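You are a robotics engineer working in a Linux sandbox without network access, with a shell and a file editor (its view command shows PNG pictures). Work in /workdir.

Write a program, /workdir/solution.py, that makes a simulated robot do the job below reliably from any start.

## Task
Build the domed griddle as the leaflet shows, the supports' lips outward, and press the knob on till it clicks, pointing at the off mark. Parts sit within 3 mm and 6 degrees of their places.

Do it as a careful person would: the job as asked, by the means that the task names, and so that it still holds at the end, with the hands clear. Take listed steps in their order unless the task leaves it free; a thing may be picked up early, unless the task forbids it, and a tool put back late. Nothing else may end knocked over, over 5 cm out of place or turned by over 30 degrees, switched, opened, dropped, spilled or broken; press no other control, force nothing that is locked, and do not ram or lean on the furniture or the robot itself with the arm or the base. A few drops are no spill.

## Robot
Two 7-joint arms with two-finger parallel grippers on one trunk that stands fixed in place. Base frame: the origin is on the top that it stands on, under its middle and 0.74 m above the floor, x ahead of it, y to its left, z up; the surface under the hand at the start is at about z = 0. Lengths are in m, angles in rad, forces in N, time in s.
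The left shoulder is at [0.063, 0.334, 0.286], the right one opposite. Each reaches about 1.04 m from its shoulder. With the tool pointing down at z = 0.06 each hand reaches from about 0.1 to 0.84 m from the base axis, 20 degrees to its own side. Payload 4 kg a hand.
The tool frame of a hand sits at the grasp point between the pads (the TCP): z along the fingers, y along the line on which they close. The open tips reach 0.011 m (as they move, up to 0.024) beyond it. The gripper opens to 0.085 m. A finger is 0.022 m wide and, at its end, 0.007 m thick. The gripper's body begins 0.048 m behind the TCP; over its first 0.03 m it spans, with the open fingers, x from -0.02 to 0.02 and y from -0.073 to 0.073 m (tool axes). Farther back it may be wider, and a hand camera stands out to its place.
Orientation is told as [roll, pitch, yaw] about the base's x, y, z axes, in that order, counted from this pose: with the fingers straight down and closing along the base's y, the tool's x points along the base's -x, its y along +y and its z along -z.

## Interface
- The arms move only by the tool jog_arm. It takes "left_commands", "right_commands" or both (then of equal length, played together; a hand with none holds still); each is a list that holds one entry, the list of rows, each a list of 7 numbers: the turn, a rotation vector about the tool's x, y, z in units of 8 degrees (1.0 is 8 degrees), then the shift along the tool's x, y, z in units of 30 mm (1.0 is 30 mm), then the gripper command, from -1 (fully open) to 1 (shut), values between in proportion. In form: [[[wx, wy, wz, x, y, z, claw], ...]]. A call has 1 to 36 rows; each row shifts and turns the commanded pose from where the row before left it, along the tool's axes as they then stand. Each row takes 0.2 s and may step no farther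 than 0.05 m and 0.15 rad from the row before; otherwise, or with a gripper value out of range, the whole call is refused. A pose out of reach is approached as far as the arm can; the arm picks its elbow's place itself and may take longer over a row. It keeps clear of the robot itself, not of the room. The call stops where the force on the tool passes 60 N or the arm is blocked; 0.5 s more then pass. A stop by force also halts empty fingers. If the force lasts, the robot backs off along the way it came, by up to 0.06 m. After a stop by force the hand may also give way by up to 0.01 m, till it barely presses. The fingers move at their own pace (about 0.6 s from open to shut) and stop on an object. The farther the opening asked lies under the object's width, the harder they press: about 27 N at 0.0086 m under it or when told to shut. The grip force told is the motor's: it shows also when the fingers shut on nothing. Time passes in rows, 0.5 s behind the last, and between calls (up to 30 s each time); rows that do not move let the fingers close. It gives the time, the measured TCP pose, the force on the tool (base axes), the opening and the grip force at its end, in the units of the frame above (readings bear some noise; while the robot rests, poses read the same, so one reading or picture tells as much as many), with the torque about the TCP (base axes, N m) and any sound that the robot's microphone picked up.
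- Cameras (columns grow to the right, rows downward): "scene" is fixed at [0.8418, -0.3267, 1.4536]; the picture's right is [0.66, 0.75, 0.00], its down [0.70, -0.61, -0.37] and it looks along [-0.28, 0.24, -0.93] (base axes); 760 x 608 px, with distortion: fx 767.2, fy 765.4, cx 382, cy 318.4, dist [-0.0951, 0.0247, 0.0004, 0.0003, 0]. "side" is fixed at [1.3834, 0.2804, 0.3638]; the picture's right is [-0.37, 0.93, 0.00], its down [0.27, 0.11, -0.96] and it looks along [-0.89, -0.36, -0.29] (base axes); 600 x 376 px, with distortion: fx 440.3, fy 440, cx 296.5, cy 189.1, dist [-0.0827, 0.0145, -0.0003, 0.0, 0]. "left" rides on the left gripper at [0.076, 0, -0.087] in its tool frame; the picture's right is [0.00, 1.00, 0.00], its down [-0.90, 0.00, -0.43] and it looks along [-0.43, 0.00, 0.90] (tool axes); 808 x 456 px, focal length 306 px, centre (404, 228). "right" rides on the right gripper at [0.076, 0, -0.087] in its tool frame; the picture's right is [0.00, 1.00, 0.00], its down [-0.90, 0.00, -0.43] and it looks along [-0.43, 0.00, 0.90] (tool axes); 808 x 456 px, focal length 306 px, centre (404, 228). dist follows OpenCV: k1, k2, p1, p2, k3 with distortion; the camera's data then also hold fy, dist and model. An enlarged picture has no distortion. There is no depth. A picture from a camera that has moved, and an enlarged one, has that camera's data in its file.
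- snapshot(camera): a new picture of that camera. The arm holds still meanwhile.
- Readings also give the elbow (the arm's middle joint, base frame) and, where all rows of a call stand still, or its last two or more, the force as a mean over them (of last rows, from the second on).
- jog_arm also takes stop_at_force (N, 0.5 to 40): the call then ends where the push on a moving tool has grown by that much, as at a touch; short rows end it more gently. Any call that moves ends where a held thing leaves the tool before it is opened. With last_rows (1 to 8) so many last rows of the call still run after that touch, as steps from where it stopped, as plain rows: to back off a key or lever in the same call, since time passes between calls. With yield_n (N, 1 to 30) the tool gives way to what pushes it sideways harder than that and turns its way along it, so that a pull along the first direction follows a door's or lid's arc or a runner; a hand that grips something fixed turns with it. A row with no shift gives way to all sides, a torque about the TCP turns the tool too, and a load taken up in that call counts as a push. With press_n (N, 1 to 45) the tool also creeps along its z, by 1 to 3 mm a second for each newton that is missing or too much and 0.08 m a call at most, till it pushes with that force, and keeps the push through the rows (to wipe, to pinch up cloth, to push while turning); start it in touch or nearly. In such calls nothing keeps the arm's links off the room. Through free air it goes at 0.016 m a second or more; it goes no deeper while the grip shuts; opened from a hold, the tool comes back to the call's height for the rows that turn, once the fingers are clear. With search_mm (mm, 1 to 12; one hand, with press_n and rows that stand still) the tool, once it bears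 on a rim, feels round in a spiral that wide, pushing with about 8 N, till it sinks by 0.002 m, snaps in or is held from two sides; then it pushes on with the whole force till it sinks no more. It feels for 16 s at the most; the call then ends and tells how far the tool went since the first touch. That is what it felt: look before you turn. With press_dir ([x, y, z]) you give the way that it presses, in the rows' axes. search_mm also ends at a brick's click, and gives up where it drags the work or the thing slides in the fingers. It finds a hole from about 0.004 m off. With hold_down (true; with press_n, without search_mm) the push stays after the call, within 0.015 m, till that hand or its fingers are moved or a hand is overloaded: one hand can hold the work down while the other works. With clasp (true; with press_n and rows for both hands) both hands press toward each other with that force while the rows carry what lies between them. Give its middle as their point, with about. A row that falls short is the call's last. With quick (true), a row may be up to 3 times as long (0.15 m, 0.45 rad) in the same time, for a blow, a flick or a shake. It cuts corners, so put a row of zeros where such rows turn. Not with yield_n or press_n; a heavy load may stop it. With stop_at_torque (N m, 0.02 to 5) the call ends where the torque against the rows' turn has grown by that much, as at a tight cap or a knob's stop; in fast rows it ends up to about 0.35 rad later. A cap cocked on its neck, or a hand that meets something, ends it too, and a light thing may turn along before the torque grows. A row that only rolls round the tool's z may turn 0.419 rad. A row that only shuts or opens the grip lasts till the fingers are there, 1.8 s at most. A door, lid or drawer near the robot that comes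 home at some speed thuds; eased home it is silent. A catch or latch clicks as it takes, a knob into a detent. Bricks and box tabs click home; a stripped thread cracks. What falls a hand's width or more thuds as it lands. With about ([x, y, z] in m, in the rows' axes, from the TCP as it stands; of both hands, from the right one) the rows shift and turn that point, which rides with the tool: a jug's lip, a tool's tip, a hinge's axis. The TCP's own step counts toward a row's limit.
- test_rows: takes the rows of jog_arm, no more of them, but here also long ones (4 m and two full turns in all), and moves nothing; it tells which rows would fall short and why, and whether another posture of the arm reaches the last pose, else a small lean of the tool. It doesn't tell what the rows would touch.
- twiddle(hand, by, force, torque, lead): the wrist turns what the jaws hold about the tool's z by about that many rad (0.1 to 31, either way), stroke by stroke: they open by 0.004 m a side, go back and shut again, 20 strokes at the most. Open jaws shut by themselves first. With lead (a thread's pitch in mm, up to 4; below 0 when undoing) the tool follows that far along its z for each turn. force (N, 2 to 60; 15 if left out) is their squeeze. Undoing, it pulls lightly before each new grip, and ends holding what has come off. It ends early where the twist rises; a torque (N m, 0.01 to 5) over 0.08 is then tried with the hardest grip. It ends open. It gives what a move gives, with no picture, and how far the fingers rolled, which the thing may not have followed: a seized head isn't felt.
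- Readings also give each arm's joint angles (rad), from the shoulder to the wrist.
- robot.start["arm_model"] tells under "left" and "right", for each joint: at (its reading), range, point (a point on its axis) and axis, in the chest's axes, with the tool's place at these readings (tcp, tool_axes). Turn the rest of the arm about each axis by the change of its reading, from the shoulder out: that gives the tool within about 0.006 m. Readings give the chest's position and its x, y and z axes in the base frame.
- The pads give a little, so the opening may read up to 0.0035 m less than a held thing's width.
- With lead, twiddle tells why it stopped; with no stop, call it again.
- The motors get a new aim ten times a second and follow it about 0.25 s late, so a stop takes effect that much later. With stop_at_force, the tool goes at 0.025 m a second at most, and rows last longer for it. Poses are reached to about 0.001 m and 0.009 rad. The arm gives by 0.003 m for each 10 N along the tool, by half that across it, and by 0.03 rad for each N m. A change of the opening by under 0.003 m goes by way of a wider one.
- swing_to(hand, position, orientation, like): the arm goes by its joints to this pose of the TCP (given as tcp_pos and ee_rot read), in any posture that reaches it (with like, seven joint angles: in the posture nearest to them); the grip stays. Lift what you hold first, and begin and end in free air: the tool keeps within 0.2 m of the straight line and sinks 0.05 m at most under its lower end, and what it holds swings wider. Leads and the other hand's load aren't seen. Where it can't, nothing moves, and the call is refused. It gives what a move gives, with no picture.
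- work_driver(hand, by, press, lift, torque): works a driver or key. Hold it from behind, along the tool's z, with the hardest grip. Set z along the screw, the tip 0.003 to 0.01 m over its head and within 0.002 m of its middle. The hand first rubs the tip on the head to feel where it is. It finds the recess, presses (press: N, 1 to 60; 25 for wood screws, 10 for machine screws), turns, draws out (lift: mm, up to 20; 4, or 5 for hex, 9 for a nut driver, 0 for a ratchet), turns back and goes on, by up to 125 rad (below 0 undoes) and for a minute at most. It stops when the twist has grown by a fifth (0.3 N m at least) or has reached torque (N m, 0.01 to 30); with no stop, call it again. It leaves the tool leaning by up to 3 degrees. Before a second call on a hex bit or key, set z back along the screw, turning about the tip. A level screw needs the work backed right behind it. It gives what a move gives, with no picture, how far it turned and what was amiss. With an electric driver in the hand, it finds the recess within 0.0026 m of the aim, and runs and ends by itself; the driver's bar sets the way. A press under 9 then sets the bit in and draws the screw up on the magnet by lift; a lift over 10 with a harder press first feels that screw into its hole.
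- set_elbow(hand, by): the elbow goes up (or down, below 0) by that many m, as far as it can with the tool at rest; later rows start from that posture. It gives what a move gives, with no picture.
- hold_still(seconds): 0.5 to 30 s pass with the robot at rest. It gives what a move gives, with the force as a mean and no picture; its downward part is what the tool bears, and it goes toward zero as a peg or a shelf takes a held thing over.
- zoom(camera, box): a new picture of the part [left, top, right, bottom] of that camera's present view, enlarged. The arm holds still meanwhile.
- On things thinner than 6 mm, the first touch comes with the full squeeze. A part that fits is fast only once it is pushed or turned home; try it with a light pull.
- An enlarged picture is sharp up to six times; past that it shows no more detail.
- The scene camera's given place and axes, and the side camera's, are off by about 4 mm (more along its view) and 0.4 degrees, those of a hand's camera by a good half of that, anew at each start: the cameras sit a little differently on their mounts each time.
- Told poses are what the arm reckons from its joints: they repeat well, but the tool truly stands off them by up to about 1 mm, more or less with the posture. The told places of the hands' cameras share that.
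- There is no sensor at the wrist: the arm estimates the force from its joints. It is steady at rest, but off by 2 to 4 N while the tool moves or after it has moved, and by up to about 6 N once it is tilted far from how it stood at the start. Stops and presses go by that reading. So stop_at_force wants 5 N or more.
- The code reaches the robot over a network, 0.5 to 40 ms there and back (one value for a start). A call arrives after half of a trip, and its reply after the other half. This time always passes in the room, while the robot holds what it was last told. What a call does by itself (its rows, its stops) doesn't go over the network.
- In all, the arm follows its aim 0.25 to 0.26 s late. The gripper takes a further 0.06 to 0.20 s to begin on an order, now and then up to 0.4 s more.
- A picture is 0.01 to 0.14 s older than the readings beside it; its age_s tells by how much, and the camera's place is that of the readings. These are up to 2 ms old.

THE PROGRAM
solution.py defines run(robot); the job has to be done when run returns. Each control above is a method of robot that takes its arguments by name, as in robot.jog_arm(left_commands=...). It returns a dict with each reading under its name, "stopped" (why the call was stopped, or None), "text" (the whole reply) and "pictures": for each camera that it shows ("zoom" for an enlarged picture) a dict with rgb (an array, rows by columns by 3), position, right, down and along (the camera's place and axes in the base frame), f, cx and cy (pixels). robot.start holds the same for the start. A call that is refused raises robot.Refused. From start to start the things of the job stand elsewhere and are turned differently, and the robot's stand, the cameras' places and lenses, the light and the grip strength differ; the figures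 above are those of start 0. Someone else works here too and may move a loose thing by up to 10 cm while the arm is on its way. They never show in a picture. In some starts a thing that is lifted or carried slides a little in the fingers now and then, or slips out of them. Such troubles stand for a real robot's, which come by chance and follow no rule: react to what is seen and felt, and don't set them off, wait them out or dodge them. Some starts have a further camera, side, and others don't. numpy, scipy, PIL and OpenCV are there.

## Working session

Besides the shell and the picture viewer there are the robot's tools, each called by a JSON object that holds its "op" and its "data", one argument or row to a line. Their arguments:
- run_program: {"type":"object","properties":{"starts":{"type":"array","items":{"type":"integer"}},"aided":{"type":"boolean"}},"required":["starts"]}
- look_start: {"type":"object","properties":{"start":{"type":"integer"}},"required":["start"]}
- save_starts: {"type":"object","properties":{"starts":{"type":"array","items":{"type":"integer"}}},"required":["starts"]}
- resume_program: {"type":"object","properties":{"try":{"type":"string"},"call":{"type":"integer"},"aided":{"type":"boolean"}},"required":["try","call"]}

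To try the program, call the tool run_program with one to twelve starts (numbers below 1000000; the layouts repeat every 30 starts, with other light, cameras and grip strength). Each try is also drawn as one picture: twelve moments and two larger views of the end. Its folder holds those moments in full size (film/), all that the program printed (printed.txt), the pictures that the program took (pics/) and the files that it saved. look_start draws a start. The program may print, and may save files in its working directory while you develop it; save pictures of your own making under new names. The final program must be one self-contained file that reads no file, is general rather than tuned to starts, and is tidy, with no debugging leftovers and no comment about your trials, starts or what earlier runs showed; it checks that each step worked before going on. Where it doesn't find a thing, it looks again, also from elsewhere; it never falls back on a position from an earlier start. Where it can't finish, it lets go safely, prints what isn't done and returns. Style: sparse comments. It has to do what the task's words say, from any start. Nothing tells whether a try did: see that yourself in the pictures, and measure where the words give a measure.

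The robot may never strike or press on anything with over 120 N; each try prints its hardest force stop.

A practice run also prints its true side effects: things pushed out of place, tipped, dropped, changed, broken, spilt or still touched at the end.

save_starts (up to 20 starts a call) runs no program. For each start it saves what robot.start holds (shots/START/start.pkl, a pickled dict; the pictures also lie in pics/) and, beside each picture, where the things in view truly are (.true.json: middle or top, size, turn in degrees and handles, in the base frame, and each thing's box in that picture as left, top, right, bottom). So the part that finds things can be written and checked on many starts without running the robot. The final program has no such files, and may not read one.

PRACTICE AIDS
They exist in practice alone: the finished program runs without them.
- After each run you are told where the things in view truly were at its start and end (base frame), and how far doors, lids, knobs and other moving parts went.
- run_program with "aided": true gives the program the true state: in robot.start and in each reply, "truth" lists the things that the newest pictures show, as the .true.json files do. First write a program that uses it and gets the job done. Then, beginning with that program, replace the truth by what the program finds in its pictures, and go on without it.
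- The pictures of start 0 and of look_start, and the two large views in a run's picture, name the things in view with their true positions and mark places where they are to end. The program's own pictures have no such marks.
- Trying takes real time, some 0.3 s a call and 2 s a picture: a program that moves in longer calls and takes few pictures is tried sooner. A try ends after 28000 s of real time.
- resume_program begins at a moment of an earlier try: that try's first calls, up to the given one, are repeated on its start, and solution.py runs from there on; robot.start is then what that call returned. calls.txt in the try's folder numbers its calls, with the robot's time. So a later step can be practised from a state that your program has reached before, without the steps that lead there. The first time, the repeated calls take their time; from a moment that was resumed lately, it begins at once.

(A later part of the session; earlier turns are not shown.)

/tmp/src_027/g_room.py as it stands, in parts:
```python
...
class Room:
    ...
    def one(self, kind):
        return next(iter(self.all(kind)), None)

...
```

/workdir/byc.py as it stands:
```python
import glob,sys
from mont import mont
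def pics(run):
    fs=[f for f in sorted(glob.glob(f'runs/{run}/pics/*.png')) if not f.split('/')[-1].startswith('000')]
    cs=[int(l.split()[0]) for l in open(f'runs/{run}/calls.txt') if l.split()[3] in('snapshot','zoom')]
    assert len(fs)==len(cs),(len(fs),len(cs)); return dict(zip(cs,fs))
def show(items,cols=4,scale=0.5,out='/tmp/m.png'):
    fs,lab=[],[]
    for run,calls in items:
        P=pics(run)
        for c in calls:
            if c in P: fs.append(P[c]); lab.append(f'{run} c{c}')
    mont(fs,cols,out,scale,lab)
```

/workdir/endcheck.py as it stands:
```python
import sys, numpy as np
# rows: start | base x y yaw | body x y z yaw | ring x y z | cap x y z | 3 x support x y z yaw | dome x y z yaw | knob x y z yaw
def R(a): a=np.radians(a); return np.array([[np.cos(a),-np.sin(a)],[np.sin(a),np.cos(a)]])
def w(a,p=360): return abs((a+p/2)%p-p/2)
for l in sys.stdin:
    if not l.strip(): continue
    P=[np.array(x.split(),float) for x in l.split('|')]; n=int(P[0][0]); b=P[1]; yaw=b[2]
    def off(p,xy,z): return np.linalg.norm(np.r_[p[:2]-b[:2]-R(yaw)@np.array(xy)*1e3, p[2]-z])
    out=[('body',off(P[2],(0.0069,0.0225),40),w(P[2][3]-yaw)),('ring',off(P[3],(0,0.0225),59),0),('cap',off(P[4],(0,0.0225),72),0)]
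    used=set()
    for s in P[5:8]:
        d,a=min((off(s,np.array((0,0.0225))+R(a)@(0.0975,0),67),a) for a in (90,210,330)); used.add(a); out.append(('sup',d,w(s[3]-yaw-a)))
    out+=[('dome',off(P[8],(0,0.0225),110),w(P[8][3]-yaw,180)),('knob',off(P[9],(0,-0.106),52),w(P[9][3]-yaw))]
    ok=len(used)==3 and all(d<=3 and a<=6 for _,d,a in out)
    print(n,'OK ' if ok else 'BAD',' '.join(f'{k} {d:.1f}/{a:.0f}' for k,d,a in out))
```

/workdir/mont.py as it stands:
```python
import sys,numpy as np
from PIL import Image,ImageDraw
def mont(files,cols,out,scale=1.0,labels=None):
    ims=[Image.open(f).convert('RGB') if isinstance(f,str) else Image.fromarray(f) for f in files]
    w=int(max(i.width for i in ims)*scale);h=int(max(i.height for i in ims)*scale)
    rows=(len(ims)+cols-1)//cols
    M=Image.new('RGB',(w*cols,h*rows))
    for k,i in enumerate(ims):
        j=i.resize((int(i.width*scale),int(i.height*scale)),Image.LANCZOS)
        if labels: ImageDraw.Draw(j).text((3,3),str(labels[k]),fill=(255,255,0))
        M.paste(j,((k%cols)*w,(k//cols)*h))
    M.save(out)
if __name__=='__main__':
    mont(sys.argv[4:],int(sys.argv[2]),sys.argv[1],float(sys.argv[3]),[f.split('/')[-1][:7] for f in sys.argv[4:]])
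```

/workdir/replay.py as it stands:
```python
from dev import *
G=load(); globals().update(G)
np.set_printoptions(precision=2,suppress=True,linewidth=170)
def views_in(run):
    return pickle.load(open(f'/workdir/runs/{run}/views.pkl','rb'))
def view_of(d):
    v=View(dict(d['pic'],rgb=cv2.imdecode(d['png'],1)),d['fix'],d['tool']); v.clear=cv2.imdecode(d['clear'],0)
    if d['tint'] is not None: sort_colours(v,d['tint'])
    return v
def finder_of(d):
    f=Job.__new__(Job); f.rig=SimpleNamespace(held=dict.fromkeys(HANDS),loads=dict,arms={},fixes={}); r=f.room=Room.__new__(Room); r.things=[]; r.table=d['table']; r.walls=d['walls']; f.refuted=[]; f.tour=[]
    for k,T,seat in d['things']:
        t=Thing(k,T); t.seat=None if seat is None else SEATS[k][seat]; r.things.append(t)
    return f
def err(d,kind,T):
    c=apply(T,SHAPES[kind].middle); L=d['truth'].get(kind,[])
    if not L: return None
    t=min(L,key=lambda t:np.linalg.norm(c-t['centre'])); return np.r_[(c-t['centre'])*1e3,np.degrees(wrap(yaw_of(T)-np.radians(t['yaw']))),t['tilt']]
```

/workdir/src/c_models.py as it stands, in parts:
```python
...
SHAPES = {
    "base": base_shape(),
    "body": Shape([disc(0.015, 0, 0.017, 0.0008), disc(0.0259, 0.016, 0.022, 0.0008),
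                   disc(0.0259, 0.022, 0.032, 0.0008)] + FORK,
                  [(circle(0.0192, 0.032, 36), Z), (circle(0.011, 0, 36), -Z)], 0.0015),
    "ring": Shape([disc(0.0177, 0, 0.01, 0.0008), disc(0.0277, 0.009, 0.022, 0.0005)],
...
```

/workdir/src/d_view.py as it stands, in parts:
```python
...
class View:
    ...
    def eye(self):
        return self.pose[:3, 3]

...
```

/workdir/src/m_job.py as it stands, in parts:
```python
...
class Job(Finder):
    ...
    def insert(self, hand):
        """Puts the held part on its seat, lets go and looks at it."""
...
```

{"op": "run_program", "data": {
  "starts": [126,127,128,129,130,131,132,133,134,135,136,153]
}}

```text
start 126: the program ran to its end; ended at 502 s after 286 calls; force stops 0; side effects: none; picture: runs/030_start126/film.png
truly, at the start (base frame, m): griddle base middle [0.3, 0.134, 0.034], turned -89.0 degrees; burner body middle [0.115, -0.053, 0.016], turned -28.0 degrees; flame ring middle [0.252, -0.193, 0.011], turned 25.0 degrees; burner cap middle [0.312, -0.058, 0.009], turned -129.0 degrees; dome support middle [0.607, -0.105, 0.026], turned -149.0 degrees; dome support middle [0.511, -0.114, 0.026], turned 51.0 degrees; dome support middle [0.28, -0.283, 0.026], turned -57.0 degrees; griddle dome middle [0.364, 0.453, 0.028], turned 74.0 degrees; control knob middle [0.349, -0.173, 0.011], turned -21.0 degrees; leaflet middle [0.614, 0.15, 0.133], turned -90.0 degrees
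truly, at the end (base frame, m): griddle base middle [0.3, 0.134, 0.034], turned -89.0 degrees; burner body middle [0.323, 0.127, 0.04], turned -89.0 degrees; flame ring middle [0.322, 0.134, 0.059], turned 12.0 degrees; burner cap middle [0.322, 0.135, 0.072], turned -129.0 degrees; dome support middle [0.275, 0.049, 0.067], turned -119.0 degrees; dome support middle [0.419, 0.136, 0.067], turned 1.0 degrees; dome support middle [0.273, 0.218, 0.067], turned 121.0 degrees; griddle dome middle [0.322, 0.134, 0.11], turned 91.0 degrees; control knob middle [0.194, 0.133, 0.052], turned -90.0 degrees; leaflet middle [0.614, 0.15, 0.133], turned -90.0 degrees
Trouble: the body can't be put there with this grip
Trouble: the support slipped out of the fingers
The griddle is built.

start 127: the program ran to its end; ended at 473 s after 260 calls; force stops 0; side effects: none; picture: runs/030_start127/film.png
truly, at the start (base frame, m): griddle base middle [0.47, -0.078, 0.034], turned -167.0 degrees; burner body middle [0.199, 0.054, 0.016], turned 140.0 degrees; flame ring middle [0.043, -0.097, 0.011], turned -86.0 degrees; burner cap middle [0.101, 0.044, 0.009], turned 51.0 degrees; dome support middle [0.263, -0.256, 0.007], turned 1.0 degrees; dome support middle [0.24, -0.368, 0.026], turned -66.0 degrees; dome support middle [0.118, -0.255, 0.026], turned 132.0 degrees; griddle dome middle [0.81, 0.042, 0.028], turned -50.0 degrees; control knob middle [0.285, -0.108, 0.011], turned -132.0 degrees; leaflet middle [0.56, -0.366, 0.133], turned -179.0 degrees
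truly, at the end (base frame, m): griddle base middle [0.47, -0.078, 0.034], turned -167.0 degrees; burner body middle [0.468, -0.102, 0.04], turned -167.0 degrees; flame ring middle [0.475, -0.101, 0.059], turned -28.0 degrees; burner cap middle [0.476, -0.101, 0.072], turned 111.0 degrees; dome support middle [0.546, -0.033, 0.067], turned 44.0 degrees; dome support middle [0.498, -0.195, 0.067], turned -77.0 degrees; dome support middle [0.383, -0.072, 0.067], turned 163.0 degrees; griddle dome middle [0.476, -0.1, 0.11], turned -167.0 degrees; control knob middle [0.446, 0.025, 0.052], turned -165.0 degrees; leaflet middle [0.56, -0.366, 0.133], turned -179.0 degrees
The griddle is built.

start 128: the program ran to its end; ended at 342 s after 200 calls; force stops 0; side effects: none; picture: runs/030_start128/film.png
truly, at the start (base frame, m): griddle base middle [0.542, 0.021, 0.034], turned -175.0 degrees; burner body middle [0.16, 0.141, 0.016], turned -134.0 degrees; flame ring middle [0.285, 0.094, 0.011], turned 72.0 degrees; burner cap middle [0.348, -0.069, 0.009], turned -137.0 degrees; dome support middle [0.262, -0.028, 0.026], turned -6.0 degrees; dome support middle [0.16, -0.115, 0.026], turned -146.0 degrees; dome support middle [0.108, -0.247, 0.026], turned -117.0 degrees; griddle dome middle [0.848, -0.077, 0.028], turned 93.0 degrees; control knob middle [0.182, -0.067, 0.011], turned -175.0 degrees; leaflet middle [0.564, -0.353, 0.133], turned -176.0 degrees
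truly, at the end (base frame, m): griddle base middle [0.542, 0.021, 0.034], turned -175.0 degrees; burner body middle [0.536, -0.002, 0.04], turned -176.0 degrees; flame ring middle [0.544, -0.001, 0.059], turned 30.0 degrees; burner cap middle [0.544, -0.002, 0.072], turned -147.0 degrees; dome support middle [0.551, -0.098, 0.067], turned -85.0 degrees; dome support middle [0.623, 0.054, 0.067], turned 35.0 degrees; dome support middle [0.455, 0.04, 0.067], turned 155.0 degrees; griddle dome middle [0.544, -0.002, 0.11], turned 5.0 degrees; control knob middle [0.533, 0.126, 0.052], turned -175.0 degrees; leaflet middle [0.564, -0.353, 0.133], turned -176.0 degrees
The griddle is built.

start 129: the program ran to its end; ended at 523 s after 296 calls; force stops 0; side effects: none; picture: runs/030_start129/film.png
truly, at the start (base frame, m): griddle base middle [0.449, 0.038, 0.034], turned 165.0 degrees; burner body middle [0.194, -0.336, 0.016], turned -86.0 degrees; flame ring middle [0.112, 0.004, 0.011], turned 9.0 degrees; burner cap middle [0.25, -0.114, 0.009], turned 67.0 degrees; dome support middle [0.333, -0.193, 0.026], turned 30.0 degrees; dome support middle [0.22, -0.185, 0.031], turned 0.0 degrees; dome support middle [0.12, -0.267, 0.026], turned -150.0 degrees; griddle dome middle [0.777, -0.044, 0.028], turned 106.0 degrees; control knob middle [0.242, -0.016, 0.011], turned -160.0 degrees; leaflet middle [0.501, -0.35, 0.133], turned -178.0 degrees
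truly, at the end (base frame, m): griddle base middle [0.449, 0.038, 0.034], turned 165.0 degrees; burner body middle [0.436, 0.018, 0.04], turned 165.0 degrees; flame ring middle [0.443, 0.015, 0.059], turned 38.0 degrees; burner cap middle [0.443, 0.015, 0.072], turned 66.0 degrees; dome support middle [0.537, 0.042, 0.067], turned 15.0 degrees; dome support middle [0.419, -0.078, 0.067], turned -105.0 degrees; dome support middle [0.374, 0.084, 0.067], turned 135.0 degrees; griddle dome middle [0.444, 0.016, 0.11], turned 166.0 degrees; control knob middle [0.476, 0.14, 0.052], turned 166.0 degrees; leaflet middle [0.501, -0.35, 0.133], turned -178.0 degrees
Trouble: the knob slipped out of the fingers
Trouble: the dome slipped out of the fingers
The griddle is built.

start 130: the simulator could not run this start; take another

start 131: the program ran to its end; ended at 359 s after 208 calls; force stops 0; side effects: none; picture: runs/030_start131/film.png
truly, at the start (base frame, m): griddle base middle [0.502, -0.039, 0.034], turned 173.0 degrees; burner body middle [0.34, 0.213, 0.016], turned 75.0 degrees; flame ring middle [0.242, -0.033, 0.011], turned -77.0 degrees; burner cap middle [0.02, -0.106, 0.009], turned 76.0 degrees; dome support middle [0.28, -0.185, 0.031], turned -180.0 degrees; dome support middle [0.19, -0.268, 0.026], turned 167.0 degrees; dome support middle [0.135, -0.294, 0.026], turned -155.0 degrees; griddle dome middle [0.849, 0.064, 0.028], turned -85.0 degrees; control knob middle [0.332, -0.127, 0.011], turned 91.0 degrees; leaflet middle [0.564, -0.317, 0.133], turned 178.0 degrees
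truly, at the end (base frame, m): griddle base middle [0.502, -0.039, 0.034], turned 173.0 degrees; burner body middle [0.493, -0.06, 0.04], turned 173.0 degrees; flame ring middle [0.499, -0.062, 0.059], turned -98.0 degrees; burner cap middle [0.499, -0.062, 0.072], turned 175.0 degrees; dome support middle [0.589, -0.024, 0.067], turned 23.0 degrees; dome support middle [0.422, -0.003, 0.067], turned 143.0 degrees; dome support middle [0.488, -0.157, 0.067], turned -97.0 degrees; griddle dome middle [0.499, -0.061, 0.11], turned 173.0 degrees; control knob middle [0.515, 0.066, 0.052], turned 173.0 degrees; leaflet middle [0.564, -0.317, 0.133], turned 178.0 degrees
The griddle is built.

start 132: the program ran to its end; ended at 504 s after 274 calls; force stops 0; side effects: none; picture: runs/030_start132/film.png
truly, at the start (base frame, m): griddle base middle [0.485, -0.014, 0.034], turned 29.0 degrees; burner body middle [0.232, 0.039, 0.016], turned -30.0 degrees; flame ring middle [0.147, -0.061, 0.011], turned -117.0 degrees; burner cap middle [0.248, -0.314, 0.009], turned 104.0 degrees; dome support middle [0.328, -0.242, 0.026], turned -128.0 degrees; dome support middle [0.22, -0.185, 0.031], turned 0.0 degrees; dome support middle [0.108, -0.249, 0.026], turned -105.0 degrees; griddle dome middle [0.862, -0.022, 0.028], turned 178.0 degrees; control knob middle [0.265, -0.085, 0.011], turned -68.0 degrees; leaflet middle [0.575, -0.35, 0.133], turned -176.0 degrees
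truly, at the end (base frame, m): griddle base middle [0.485, -0.014, 0.034], turned 29.0 degrees; burner body middle [0.481, 0.009, 0.04], turned 29.0 degrees; flame ring middle [0.475, 0.005, 0.059], turned -96.0 degrees; burner cap middle [0.475, 0.005, 0.072], turned 162.0 degrees; dome support middle [0.571, 0.004, 0.067], turned -1.0 degrees; dome support middle [0.425, -0.078, 0.067], turned -121.0 degrees; dome support middle [0.427, 0.09, 0.067], turned 119.0 degrees; griddle dome middle [0.474, 0.006, 0.11], turned -151.0 degrees; control knob middle [0.537, -0.106, 0.052], turned 29.0 degrees; leaflet middle [0.575, -0.35, 0.133], turned -176.0 degrees
Trouble: the ring isn't gripped
Trouble: the ring isn't where it was
The griddle is built.

start 133: the program ran to its end; ended at 373 s after 228 calls; force stops 0; side effects: none; picture: runs/030_start133/film.png
truly, at the start (base frame, m): griddle base middle [0.573, -0.019, 0.034], turned -162.0 degrees; burner body middle [0.303, 0.015, 0.016], turned 100.0 degrees; flame ring middle [0.117, 0.119, 0.011], turned 54.0 degrees; burner cap middle [-0.003, -0.16, 0.009], turned -158.0 degrees; dome support middle [0.295, -0.115, 0.026], turned -103.0 degrees; dome support middle [0.264, -0.057, 0.026], turned 30.0 degrees; dome support middle [0.211, -0.304, 0.026], turned 174.0 degrees; griddle dome middle [0.883, -0.091, 0.028], turned 93.0 degrees; control knob middle [0.149, -0.064, 0.011], turned 95.0 degrees; leaflet middle [0.518, -0.323, 0.133], turned -175.0 degrees
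truly, at the end (base frame, m): griddle base middle [0.573, -0.019, 0.034], turned -162.0 degrees; burner body middle [0.574, -0.042, 0.04], turned -163.0 degrees; flame ring middle [0.58, -0.041, 0.059], turned 58.0 degrees; burner cap middle [0.58, -0.041, 0.072], turned -80.0 degrees; dome support middle [0.609, -0.133, 0.067], turned -72.0 degrees; dome support middle [0.646, 0.031, 0.067], turned 47.0 degrees; dome support middle [0.485, -0.02, 0.067], turned 168.0 degrees; griddle dome middle [0.581, -0.04, 0.11], turned 17.0 degrees; control knob middle [0.541, 0.082, 0.052], turned -163.0 degrees; leaflet middle [0.518, -0.323, 0.133], turned -175.0 degrees
The griddle is built.

start 134: the program ran to its end; ended at 600 s after 345 calls; force stops 0; side effects: none; picture: runs/030_start134/film.png
truly, at the start (base frame, m): griddle base middle [0.468, 0.012, 0.034], turned -17.0 degrees; burner body middle [0.218, -0.011, 0.016], turned 15.0 degrees; flame ring middle [0.221, 0.112, 0.011], turned -179.0 degrees; burner cap middle [0.187, -0.099, 0.009], turned 100.0 degrees; dome support middle [0.354, -0.211, 0.026], turned -141.0 degrees; dome support middle [0.315, -0.343, 0.026], turned 118.0 degrees; dome support middle [0.242, -0.272, 0.026], turned -164.0 degrees; griddle dome middle [0.801, 0.046, 0.028], turned 166.0 degrees; control knob middle [0.263, -0.121, 0.011], turned 143.0 degrees; leaflet middle [0.561, -0.351, 0.133], turned 178.0 degrees
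truly, at the end (base frame, m): griddle base middle [0.468, 0.012, 0.034], turned -17.0 degrees; burner body middle [0.482, 0.032, 0.04], turned -18.0 degrees; flame ring middle [0.474, 0.034, 0.059], turned -179.0 degrees; burner cap middle [0.474, 0.034, 0.072], turned 113.0 degrees; dome support middle [0.38, 0.012, 0.067], turned -167.0 degrees; dome support middle [0.504, 0.127, 0.067], turned 73.0 degrees; dome support middle [0.541, -0.038, 0.067], turned -47.0 degrees; griddle dome middle [0.474, 0.033, 0.11], turned 163.0 degrees; control knob middle [0.437, -0.089, 0.052], turned -18.0 degrees; leaflet middle [0.561, -0.351, 0.133], turned 178.0 degrees
Trouble: the ring slipped out of the fingers
Trouble: the ring slipped out of the fingers
Trouble: the support slipped out of the fingers
Trouble: the dome isn't gripped
Trouble: the dome slipped out of the fingers
The griddle is built.

start 135: the program ran to its end; ended at 452 s after 252 calls; force stops 0; side effects: none; picture: runs/030_start135/film.png
truly, at the start (base frame, m): griddle base middle [0.367, 0.217, 0.034], turned -84.0 degrees; burner body middle [0.241, 0.024, 0.016], turned -29.0 degrees; flame ring middle [0.655, -0.134, 0.011], turned -77.0 degrees; burner cap middle [0.36, -0.008, 0.009], turned -100.0 degrees; dome support middle [0.552, -0.028, 0.026], turned -19.0 degrees; dome support middle [0.426, 0.035, 0.026], turned -166.0 degrees; dome support middle [0.406, -0.215, 0.026], turned -23.0 degrees; griddle dome middle [0.331, 0.504, 0.028], turned 0.0 degrees; control knob middle [0.401, -0.151, 0.011], turned 101.0 degrees; leaflet middle [0.664, 0.249, 0.133], turned -88.0 degrees
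truly, at the end (base frame, m): griddle base middle [0.367, 0.217, 0.034], turned -84.0 degrees; burner body middle [0.391, 0.212, 0.04], turned -84.0 degrees; flame ring middle [0.39, 0.219, 0.059], turned -46.0 degrees; burner cap middle [0.389, 0.219, 0.072], turned -109.0 degrees; dome support middle [0.487, 0.228, 0.067], turned 6.0 degrees; dome support middle [0.35, 0.131, 0.067], turned -114.0 degrees; dome support middle [0.333, 0.298, 0.067], turned 126.0 degrees; griddle dome middle [0.39, 0.219, 0.11], turned 95.0 degrees; control knob middle [0.262, 0.206, 0.052], turned -84.0 degrees; leaflet middle [0.664, 0.249, 0.133], turned -88.0 degrees
Trouble: the body isn't gripped
Trouble: the body isn't where it was
The griddle is built.

start 136: the program ran to its end; ended at 379 s after 213 calls; force stops 0; side effects: none; picture: runs/030_start136/film.png
truly, at the start (base frame, m): griddle base middle [0.505, -0.06, 0.034], turned 23.0 degrees; burner body middle [0.167, 0.02, 0.016], turned 90.0 degrees; flame ring middle [0.015, -0.131, 0.011], turned -14.0 degrees; burner cap middle [0.28, 0.065, 0.009], turned -115.0 degrees; dome support middle [0.307, -0.136, 0.026], turned 1.0 degrees; dome support middle [0.288, -0.077, 0.026], turned -34.0 degrees; dome support middle [0.231, -0.268, 0.026], turned 138.0 degrees; griddle dome middle [0.814, -0.062, 0.028], turned 93.0 degrees; control knob middle [0.208, -0.06, 0.011], turned 161.0 degrees; leaflet middle [0.495, -0.359, 0.133], turned 180.0 degrees
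truly, at the end (base frame, m): griddle base middle [0.505, -0.06, 0.034], turned 23.0 degrees; burner body middle [0.503, -0.037, 0.04], turned 23.0 degrees; flame ring middle [0.496, -0.04, 0.059], turned 84.0 degrees; burner cap middle [0.497, -0.04, 0.072], turned -62.0 degrees; dome support middle [0.437, -0.116, 0.067], turned -127.0 degrees; dome support middle [0.593, -0.051, 0.067], turned -8.0 degrees; dome support middle [0.458, 0.05, 0.067], turned 112.0 degrees; griddle dome middle [0.497, -0.04, 0.11], turned 23.0 degrees; control knob middle [0.546, -0.157, 0.052], turned 24.0 degrees; leaflet middle [0.495, -0.359, 0.133], turned 180.0 degrees
The griddle is built.

start 153: the program ran to its end; ended at 718 s after 385 calls; force stops 0; side effects: none; picture: runs/030_start153/film.png
truly, at the start (base frame, m): griddle base middle [0.39, 0.12, 0.034], turned -94.0 degrees; burner body middle [0.22, -0.096, 0.016], turned 167.0 degrees; flame ring middle [0.269, -0.206, 0.011], turned 115.0 degrees; burner cap middle [0.501, -0.363, 0.009], turned -54.0 degrees; dome support middle [0.485, -0.12, 0.031], turned -90.0 degrees; dome support middle [0.528, -0.175, 0.011], turned 1.0 degrees; dome support middle [0.436, -0.277, 0.011], turned -110.0 degrees; griddle dome middle [0.384, 0.473, 0.028], turned 108.0 degrees; control knob middle [0.417, -0.177, 0.011], turned 16.0 degrees; leaflet middle [0.657, 0.029, 0.133], turned -91.0 degrees
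truly, at the end (base frame, m): griddle base middle [0.39, 0.12, 0.034], turned -94.0 degrees; burner body middle [0.411, 0.111, 0.04], turned -94.0 degrees; flame ring middle [0.412, 0.118, 0.059], turned 165.0 degrees; burner cap middle [0.413, 0.119, 0.072], turned -87.0 degrees; dome support middle [0.509, 0.112, 0.067], turned -4.0 degrees; dome support middle [0.358, 0.038, 0.067], turned -124.0 degrees; dome support middle [0.37, 0.205, 0.067], turned 116.0 degrees; griddle dome middle [0.414, 0.119, 0.11], turned 86.0 degrees; control knob middle [0.285, 0.128, 0.052], turned -95.0 degrees; leaflet middle [0.66, 0.029, 0.133], turned -91.0 degrees
Trouble: the body slipped out of the fingers
Trouble: the ring slipped out of the fingers
Trouble: the cap slipped out of the fingers
Trouble: the cap slipped out of the fingers
Trouble: the cap isn't gripped
Trouble: the cap isn't where it was
Trouble: the support slipped out of the fingers
Trouble: the support slipped out of the fingers
The griddle is built.
```

```bash
cd /workdir && cmp solution.py /tmp/sol_030.py && python3 endcheck.py <<'E'
126|300 134 -89|323 127 40 -89|322 134 59|322 135 72|275 49 67 -119|419 136 67 1|273 218 67 121|322 134 110 91|194 133 52 -90
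127|470 -78 -167|468 -102 40 -167|475 -101 59|476 -101 72|546 -33 67 44|498 -195 67 -77|383 -72 67 163|476 -100 110 -167|446 25 52 -165
128|542 21 -175|536 -2 40 -176|544 -1 59|544 -2 72|551 -98 67 -85|623 54 67 35|455 40 67 155|544 -2 110 5|533 126 52 -175
129|449 38 165|436 18 40 165|443 15 59|443 15 72|537 42 67 15|419 -78 67 -105|374 84 67 135|444 16 110 166|476 140 52 166
131|502 -39 173|493 -60 40 173|499 -62 59|499 -62 72|589 -24 67 23|422 -3 67 143|488 -157 67 -97|499 -61 110 173|515 66 52 173
132|485 -14 29|481 9 40 29|475 5 59|475 5 72|571 4 67 -1|425 -78 67 -121|427 90 67 119|474 6 110 -151|537 -106 52 29
133|573 -19 -162|574 -42 40 -163|580 -41 59|580 -41 72|609 -133 67 -72|646 31 67 47|485 -20 67 168|581 -40 110 17|541 82 52 -163
134|468 12 -17|482 32 40 -18|474 34 59|474 34 72|380 12 67 -167|504 127 67 73|541 -38 67 -47|474 33 110 163|437 -89 52 -18
135|367 217 -84|391 212 40 -84|390 219 59|389 219 72|487 228 67 6|350 131 67 -114|333 298 67 126|390 219 110 95|262 206 52 -84
136|505 -60 23|503 -37 40 23|496 -40 59|497 -40 72|437 -116 67 -127|593 -51 67 -8|458 50 67 112|497 -40 110 23|546 -157 52 24
153|390 120 -94|411 111 40 -94|412 118 59|413 119 72|509 112 67 -4|358 38 67 -124|370 205 67 116|414 119 110 86|285 128 52 -95
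E
python3 - <<'E'
from PIL import Image, ImageDraw
import glob
S=[126,127,128,129,131,132,133,134,135,136,153]; W,H=380,304
m=Image.new('RGB',(W*4,H*3))
for k,s in enumerate(S):
    c=Image.open(sorted(glob.glob(f'/workdir/runs/030_start{s}/film/*.png'))[-1]).convert('RGB').resize((W,H)); ImageDraw.Draw(c).text((4,H-14),str(s),fill=(255,255,0)); m.paste(c,(k%4*W,k//4*H))
m.save('/tmp/m.png')
E
```

```text
126 OK  body 0.6/0 ring 0.6/0 cap 0.8/0 sup 0.3/0 sup 1.0/0 sup 0.7/0 dome 0.6/0 knob 0.9/1
127 OK  body 0.6/0 ring 1.1/0 cap 1.4/0 sup 0.6/1 sup 1.0/0 sup 1.3/0 dome 0.9/0 knob 0.3/2
128 OK  body 1.1/1 ring 0.4/0 cap 0.6/0 sup 1.6/0 sup 1.0/0 sup 0.6/0 dome 0.6/0 knob 0.6/0
129 OK  body 0.5/0 ring 1.3/0 cap 1.3/0 sup 0.6/0 sup 1.1/0 sup 1.2/0 dome 0.9/1 knob 0.6/1
131 OK  body 0.8/0 ring 0.7/0 cap 0.7/0 sup 0.8/0 sup 0.7/0 sup 1.3/0 dome 0.4/0 knob 0.2/0
132 OK  body 0.9/0 ring 1.1/0 cap 1.1/0 sup 0.6/0 sup 1.1/0 sup 1.0/0 dome 0.3/0 knob 0.9/0
133 OK  body 0.8/1 ring 0.6/0 cap 0.6/0 sup 1.1/0 sup 1.3/1 sup 0.4/0 dome 1.1/1 knob 0.8/1
134 OK  body 1.0/1 ring 0.8/0 cap 0.8/0 sup 0.6/0 sup 0.9/0 sup 0.2/0 dome 0.8/0 knob 0.4/1
135 OK  body 1.0/0 ring 0.7/0 cap 0.5/0 sup 1.7/0 sup 0.8/0 sup 1.0/0 dome 0.7/1 knob 0.4/0
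136 OK  body 0.6/0 ring 0.7/0 cap 1.1/0 sup 1.3/0 sup 0.2/1 sup 0.5/1 dome 1.1/0 knob 0.7/1
153 OK  body 1.1/0 ring 0.6/0 cap 0.8/0 sup 0.8/0 sup 0.4/0 sup 1.1/0 dome 1.7/0 knob 1.0/1
```

View /tmp/m.png

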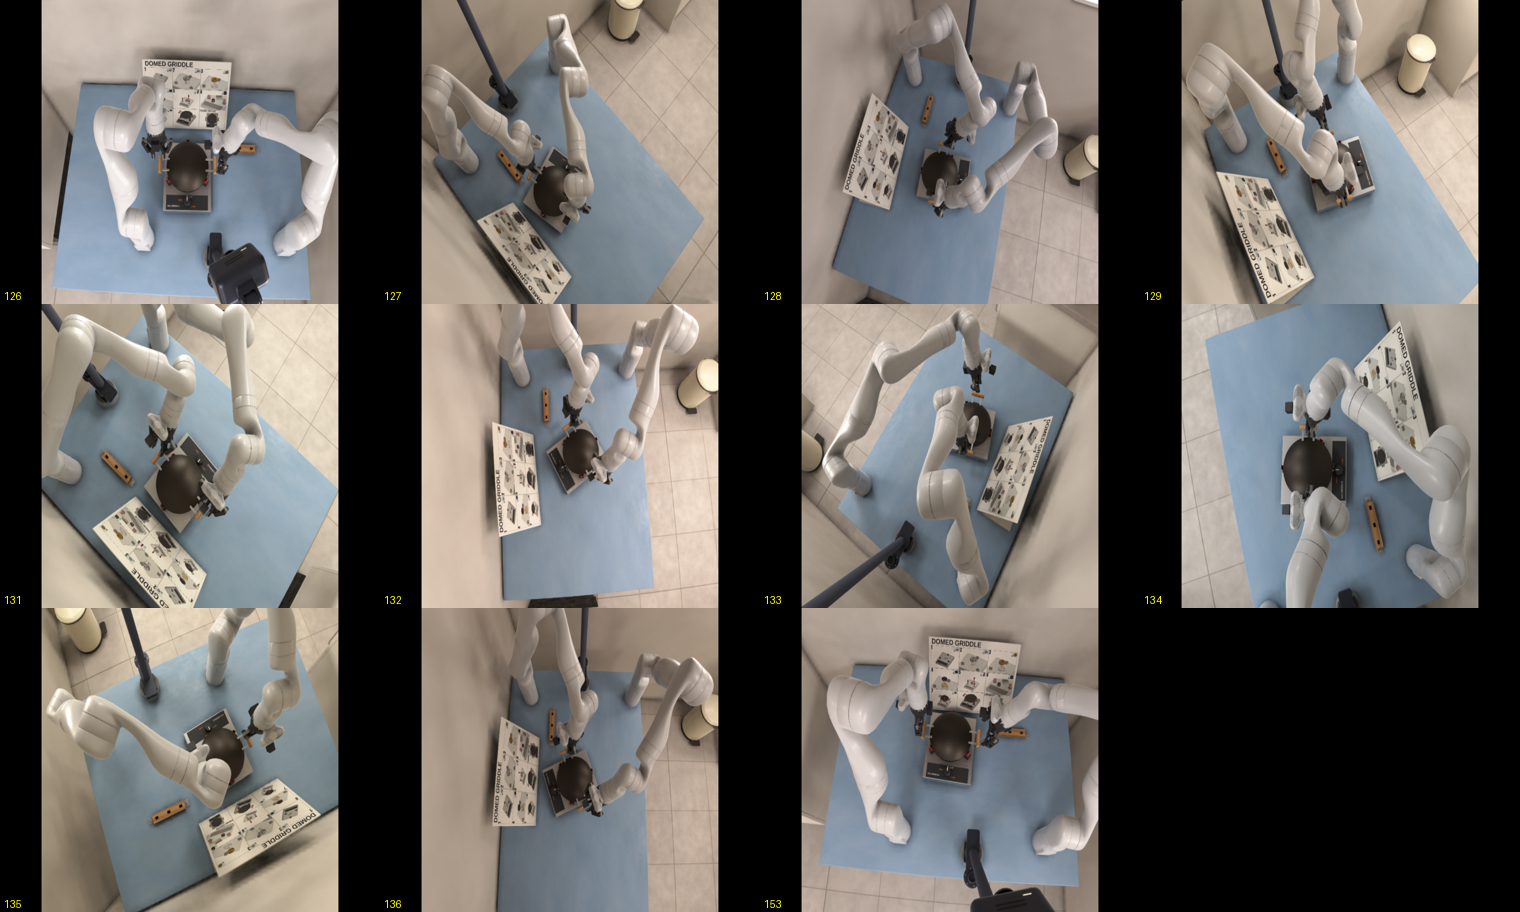

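```bash
cd /workdir && export OMP_NUM_THREADS=1 OPENBLAS_NUM_THREADS=1 && cat > /tmp/lf.py <<'E'
import sys; sys.path.insert(0,'/workdir')
from replay import *
import byc
P=byc.pics('030_start153'); sh=SHAPES['leaflet']
d=views_in('029_start123')[-1]; T0=finder_of(d).room.one('leaflet').pose
fs=sorted(glob.glob('/workdir/runs/030_start153/film/*.png')); I=[cv2.imread(f,0).astype('f4') for f in fs]; print(I[0].shape)
h,w=I[0].shape; box=(slice(int(.10*h),int(.16*h)),slice(int(.46*w),int(.68*w)))
for f,im in zip(fs,I):
    M=np.eye(2,3,dtype='f4')
    try: c,M=cv2.findTransformECC(I[0][box],im[box],M,cv2.MOTION_TRANSLATION); print(f.split('/')[-1],round(c,2),M[:,2],end=' | ')
    except cv2.error: print(f.split('/')[-1],'hidden',end=' | ')
E
python3 /tmp/lf.py; echo; grep -v "snapshot\|zoom\|swing_to\|jog_arm\|test_rows" runs/030_start153/calls.txt | head -3; python3 - <<'E'
from mont import mont
import glob
fs=sorted(glob.glob('/workdir/runs/030_start153/film/*.png')); mont(fs,6,'/tmp/m.png',0.42,[f.split('/')[-1] for f in fs])
E
```

```text
(400, 640)
00_0s.png 1.0 [-0. -0.] | 01_42s.png 0.7 [-0.1  -0.43] | 02_71s.png 0.78 [-0.   -0.25] | 03_98s.png 0.76 [-0.05 -0.44] | 04_142s.png 0.76 [ 0.03 -0.3 ] | 05_199s.png 0.73 [-0.03 -0.43] | 06_274s.png 0.78 [-0.03 -0.33] | 07_355s.png 0.73 [-0.18 -0.47] | 08_475s.png 0.73 [-0.15 -0.38] | 09_536s.png 0.76 [-0.47 -1.2 ] | 10_628s.png 0.73 [-0.45 -1.26] | 11_718s.png 0.76 [-0.48 -1.29] | 
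```

```bash
cd /workdir && python3 - <<'E'
from byc import *
L=[l.split() for l in open('runs/030_start153/calls.txt')]
L=[l for l in L if 470<float(l[1])<540]
print(' '.join(f"{l[0]}:{float(l[1]):.0f}{l[3][:2]}" for l in L))
cs=[int(l[0]) for l in L if l[3] in('snapshot','zoom')]
show([('030_start153',cs[:16])],cols=4,scale=0.48)
E
```

```text
243:471sw 244:474sw 245:475jo 246:475sn 247:478sw 248:478sn 249:478zo 250:480sw 251:480sn 252:481zo 253:483jo 254:489sw 255:489zo 256:490jo 257:495jo 258:496jo 259:498jo 260:503sw 261:505jo 262:507jo 263:508jo 264:510jo 265:512sw 266:512sn 267:512zo 268:514jo 269:516sw 270:516zo 271:518jo 272:522jo 273:523jo 274:526jo 275:528sw 276:535sw 277:536jo 278:536sn 279:539sw 280:539sn
```

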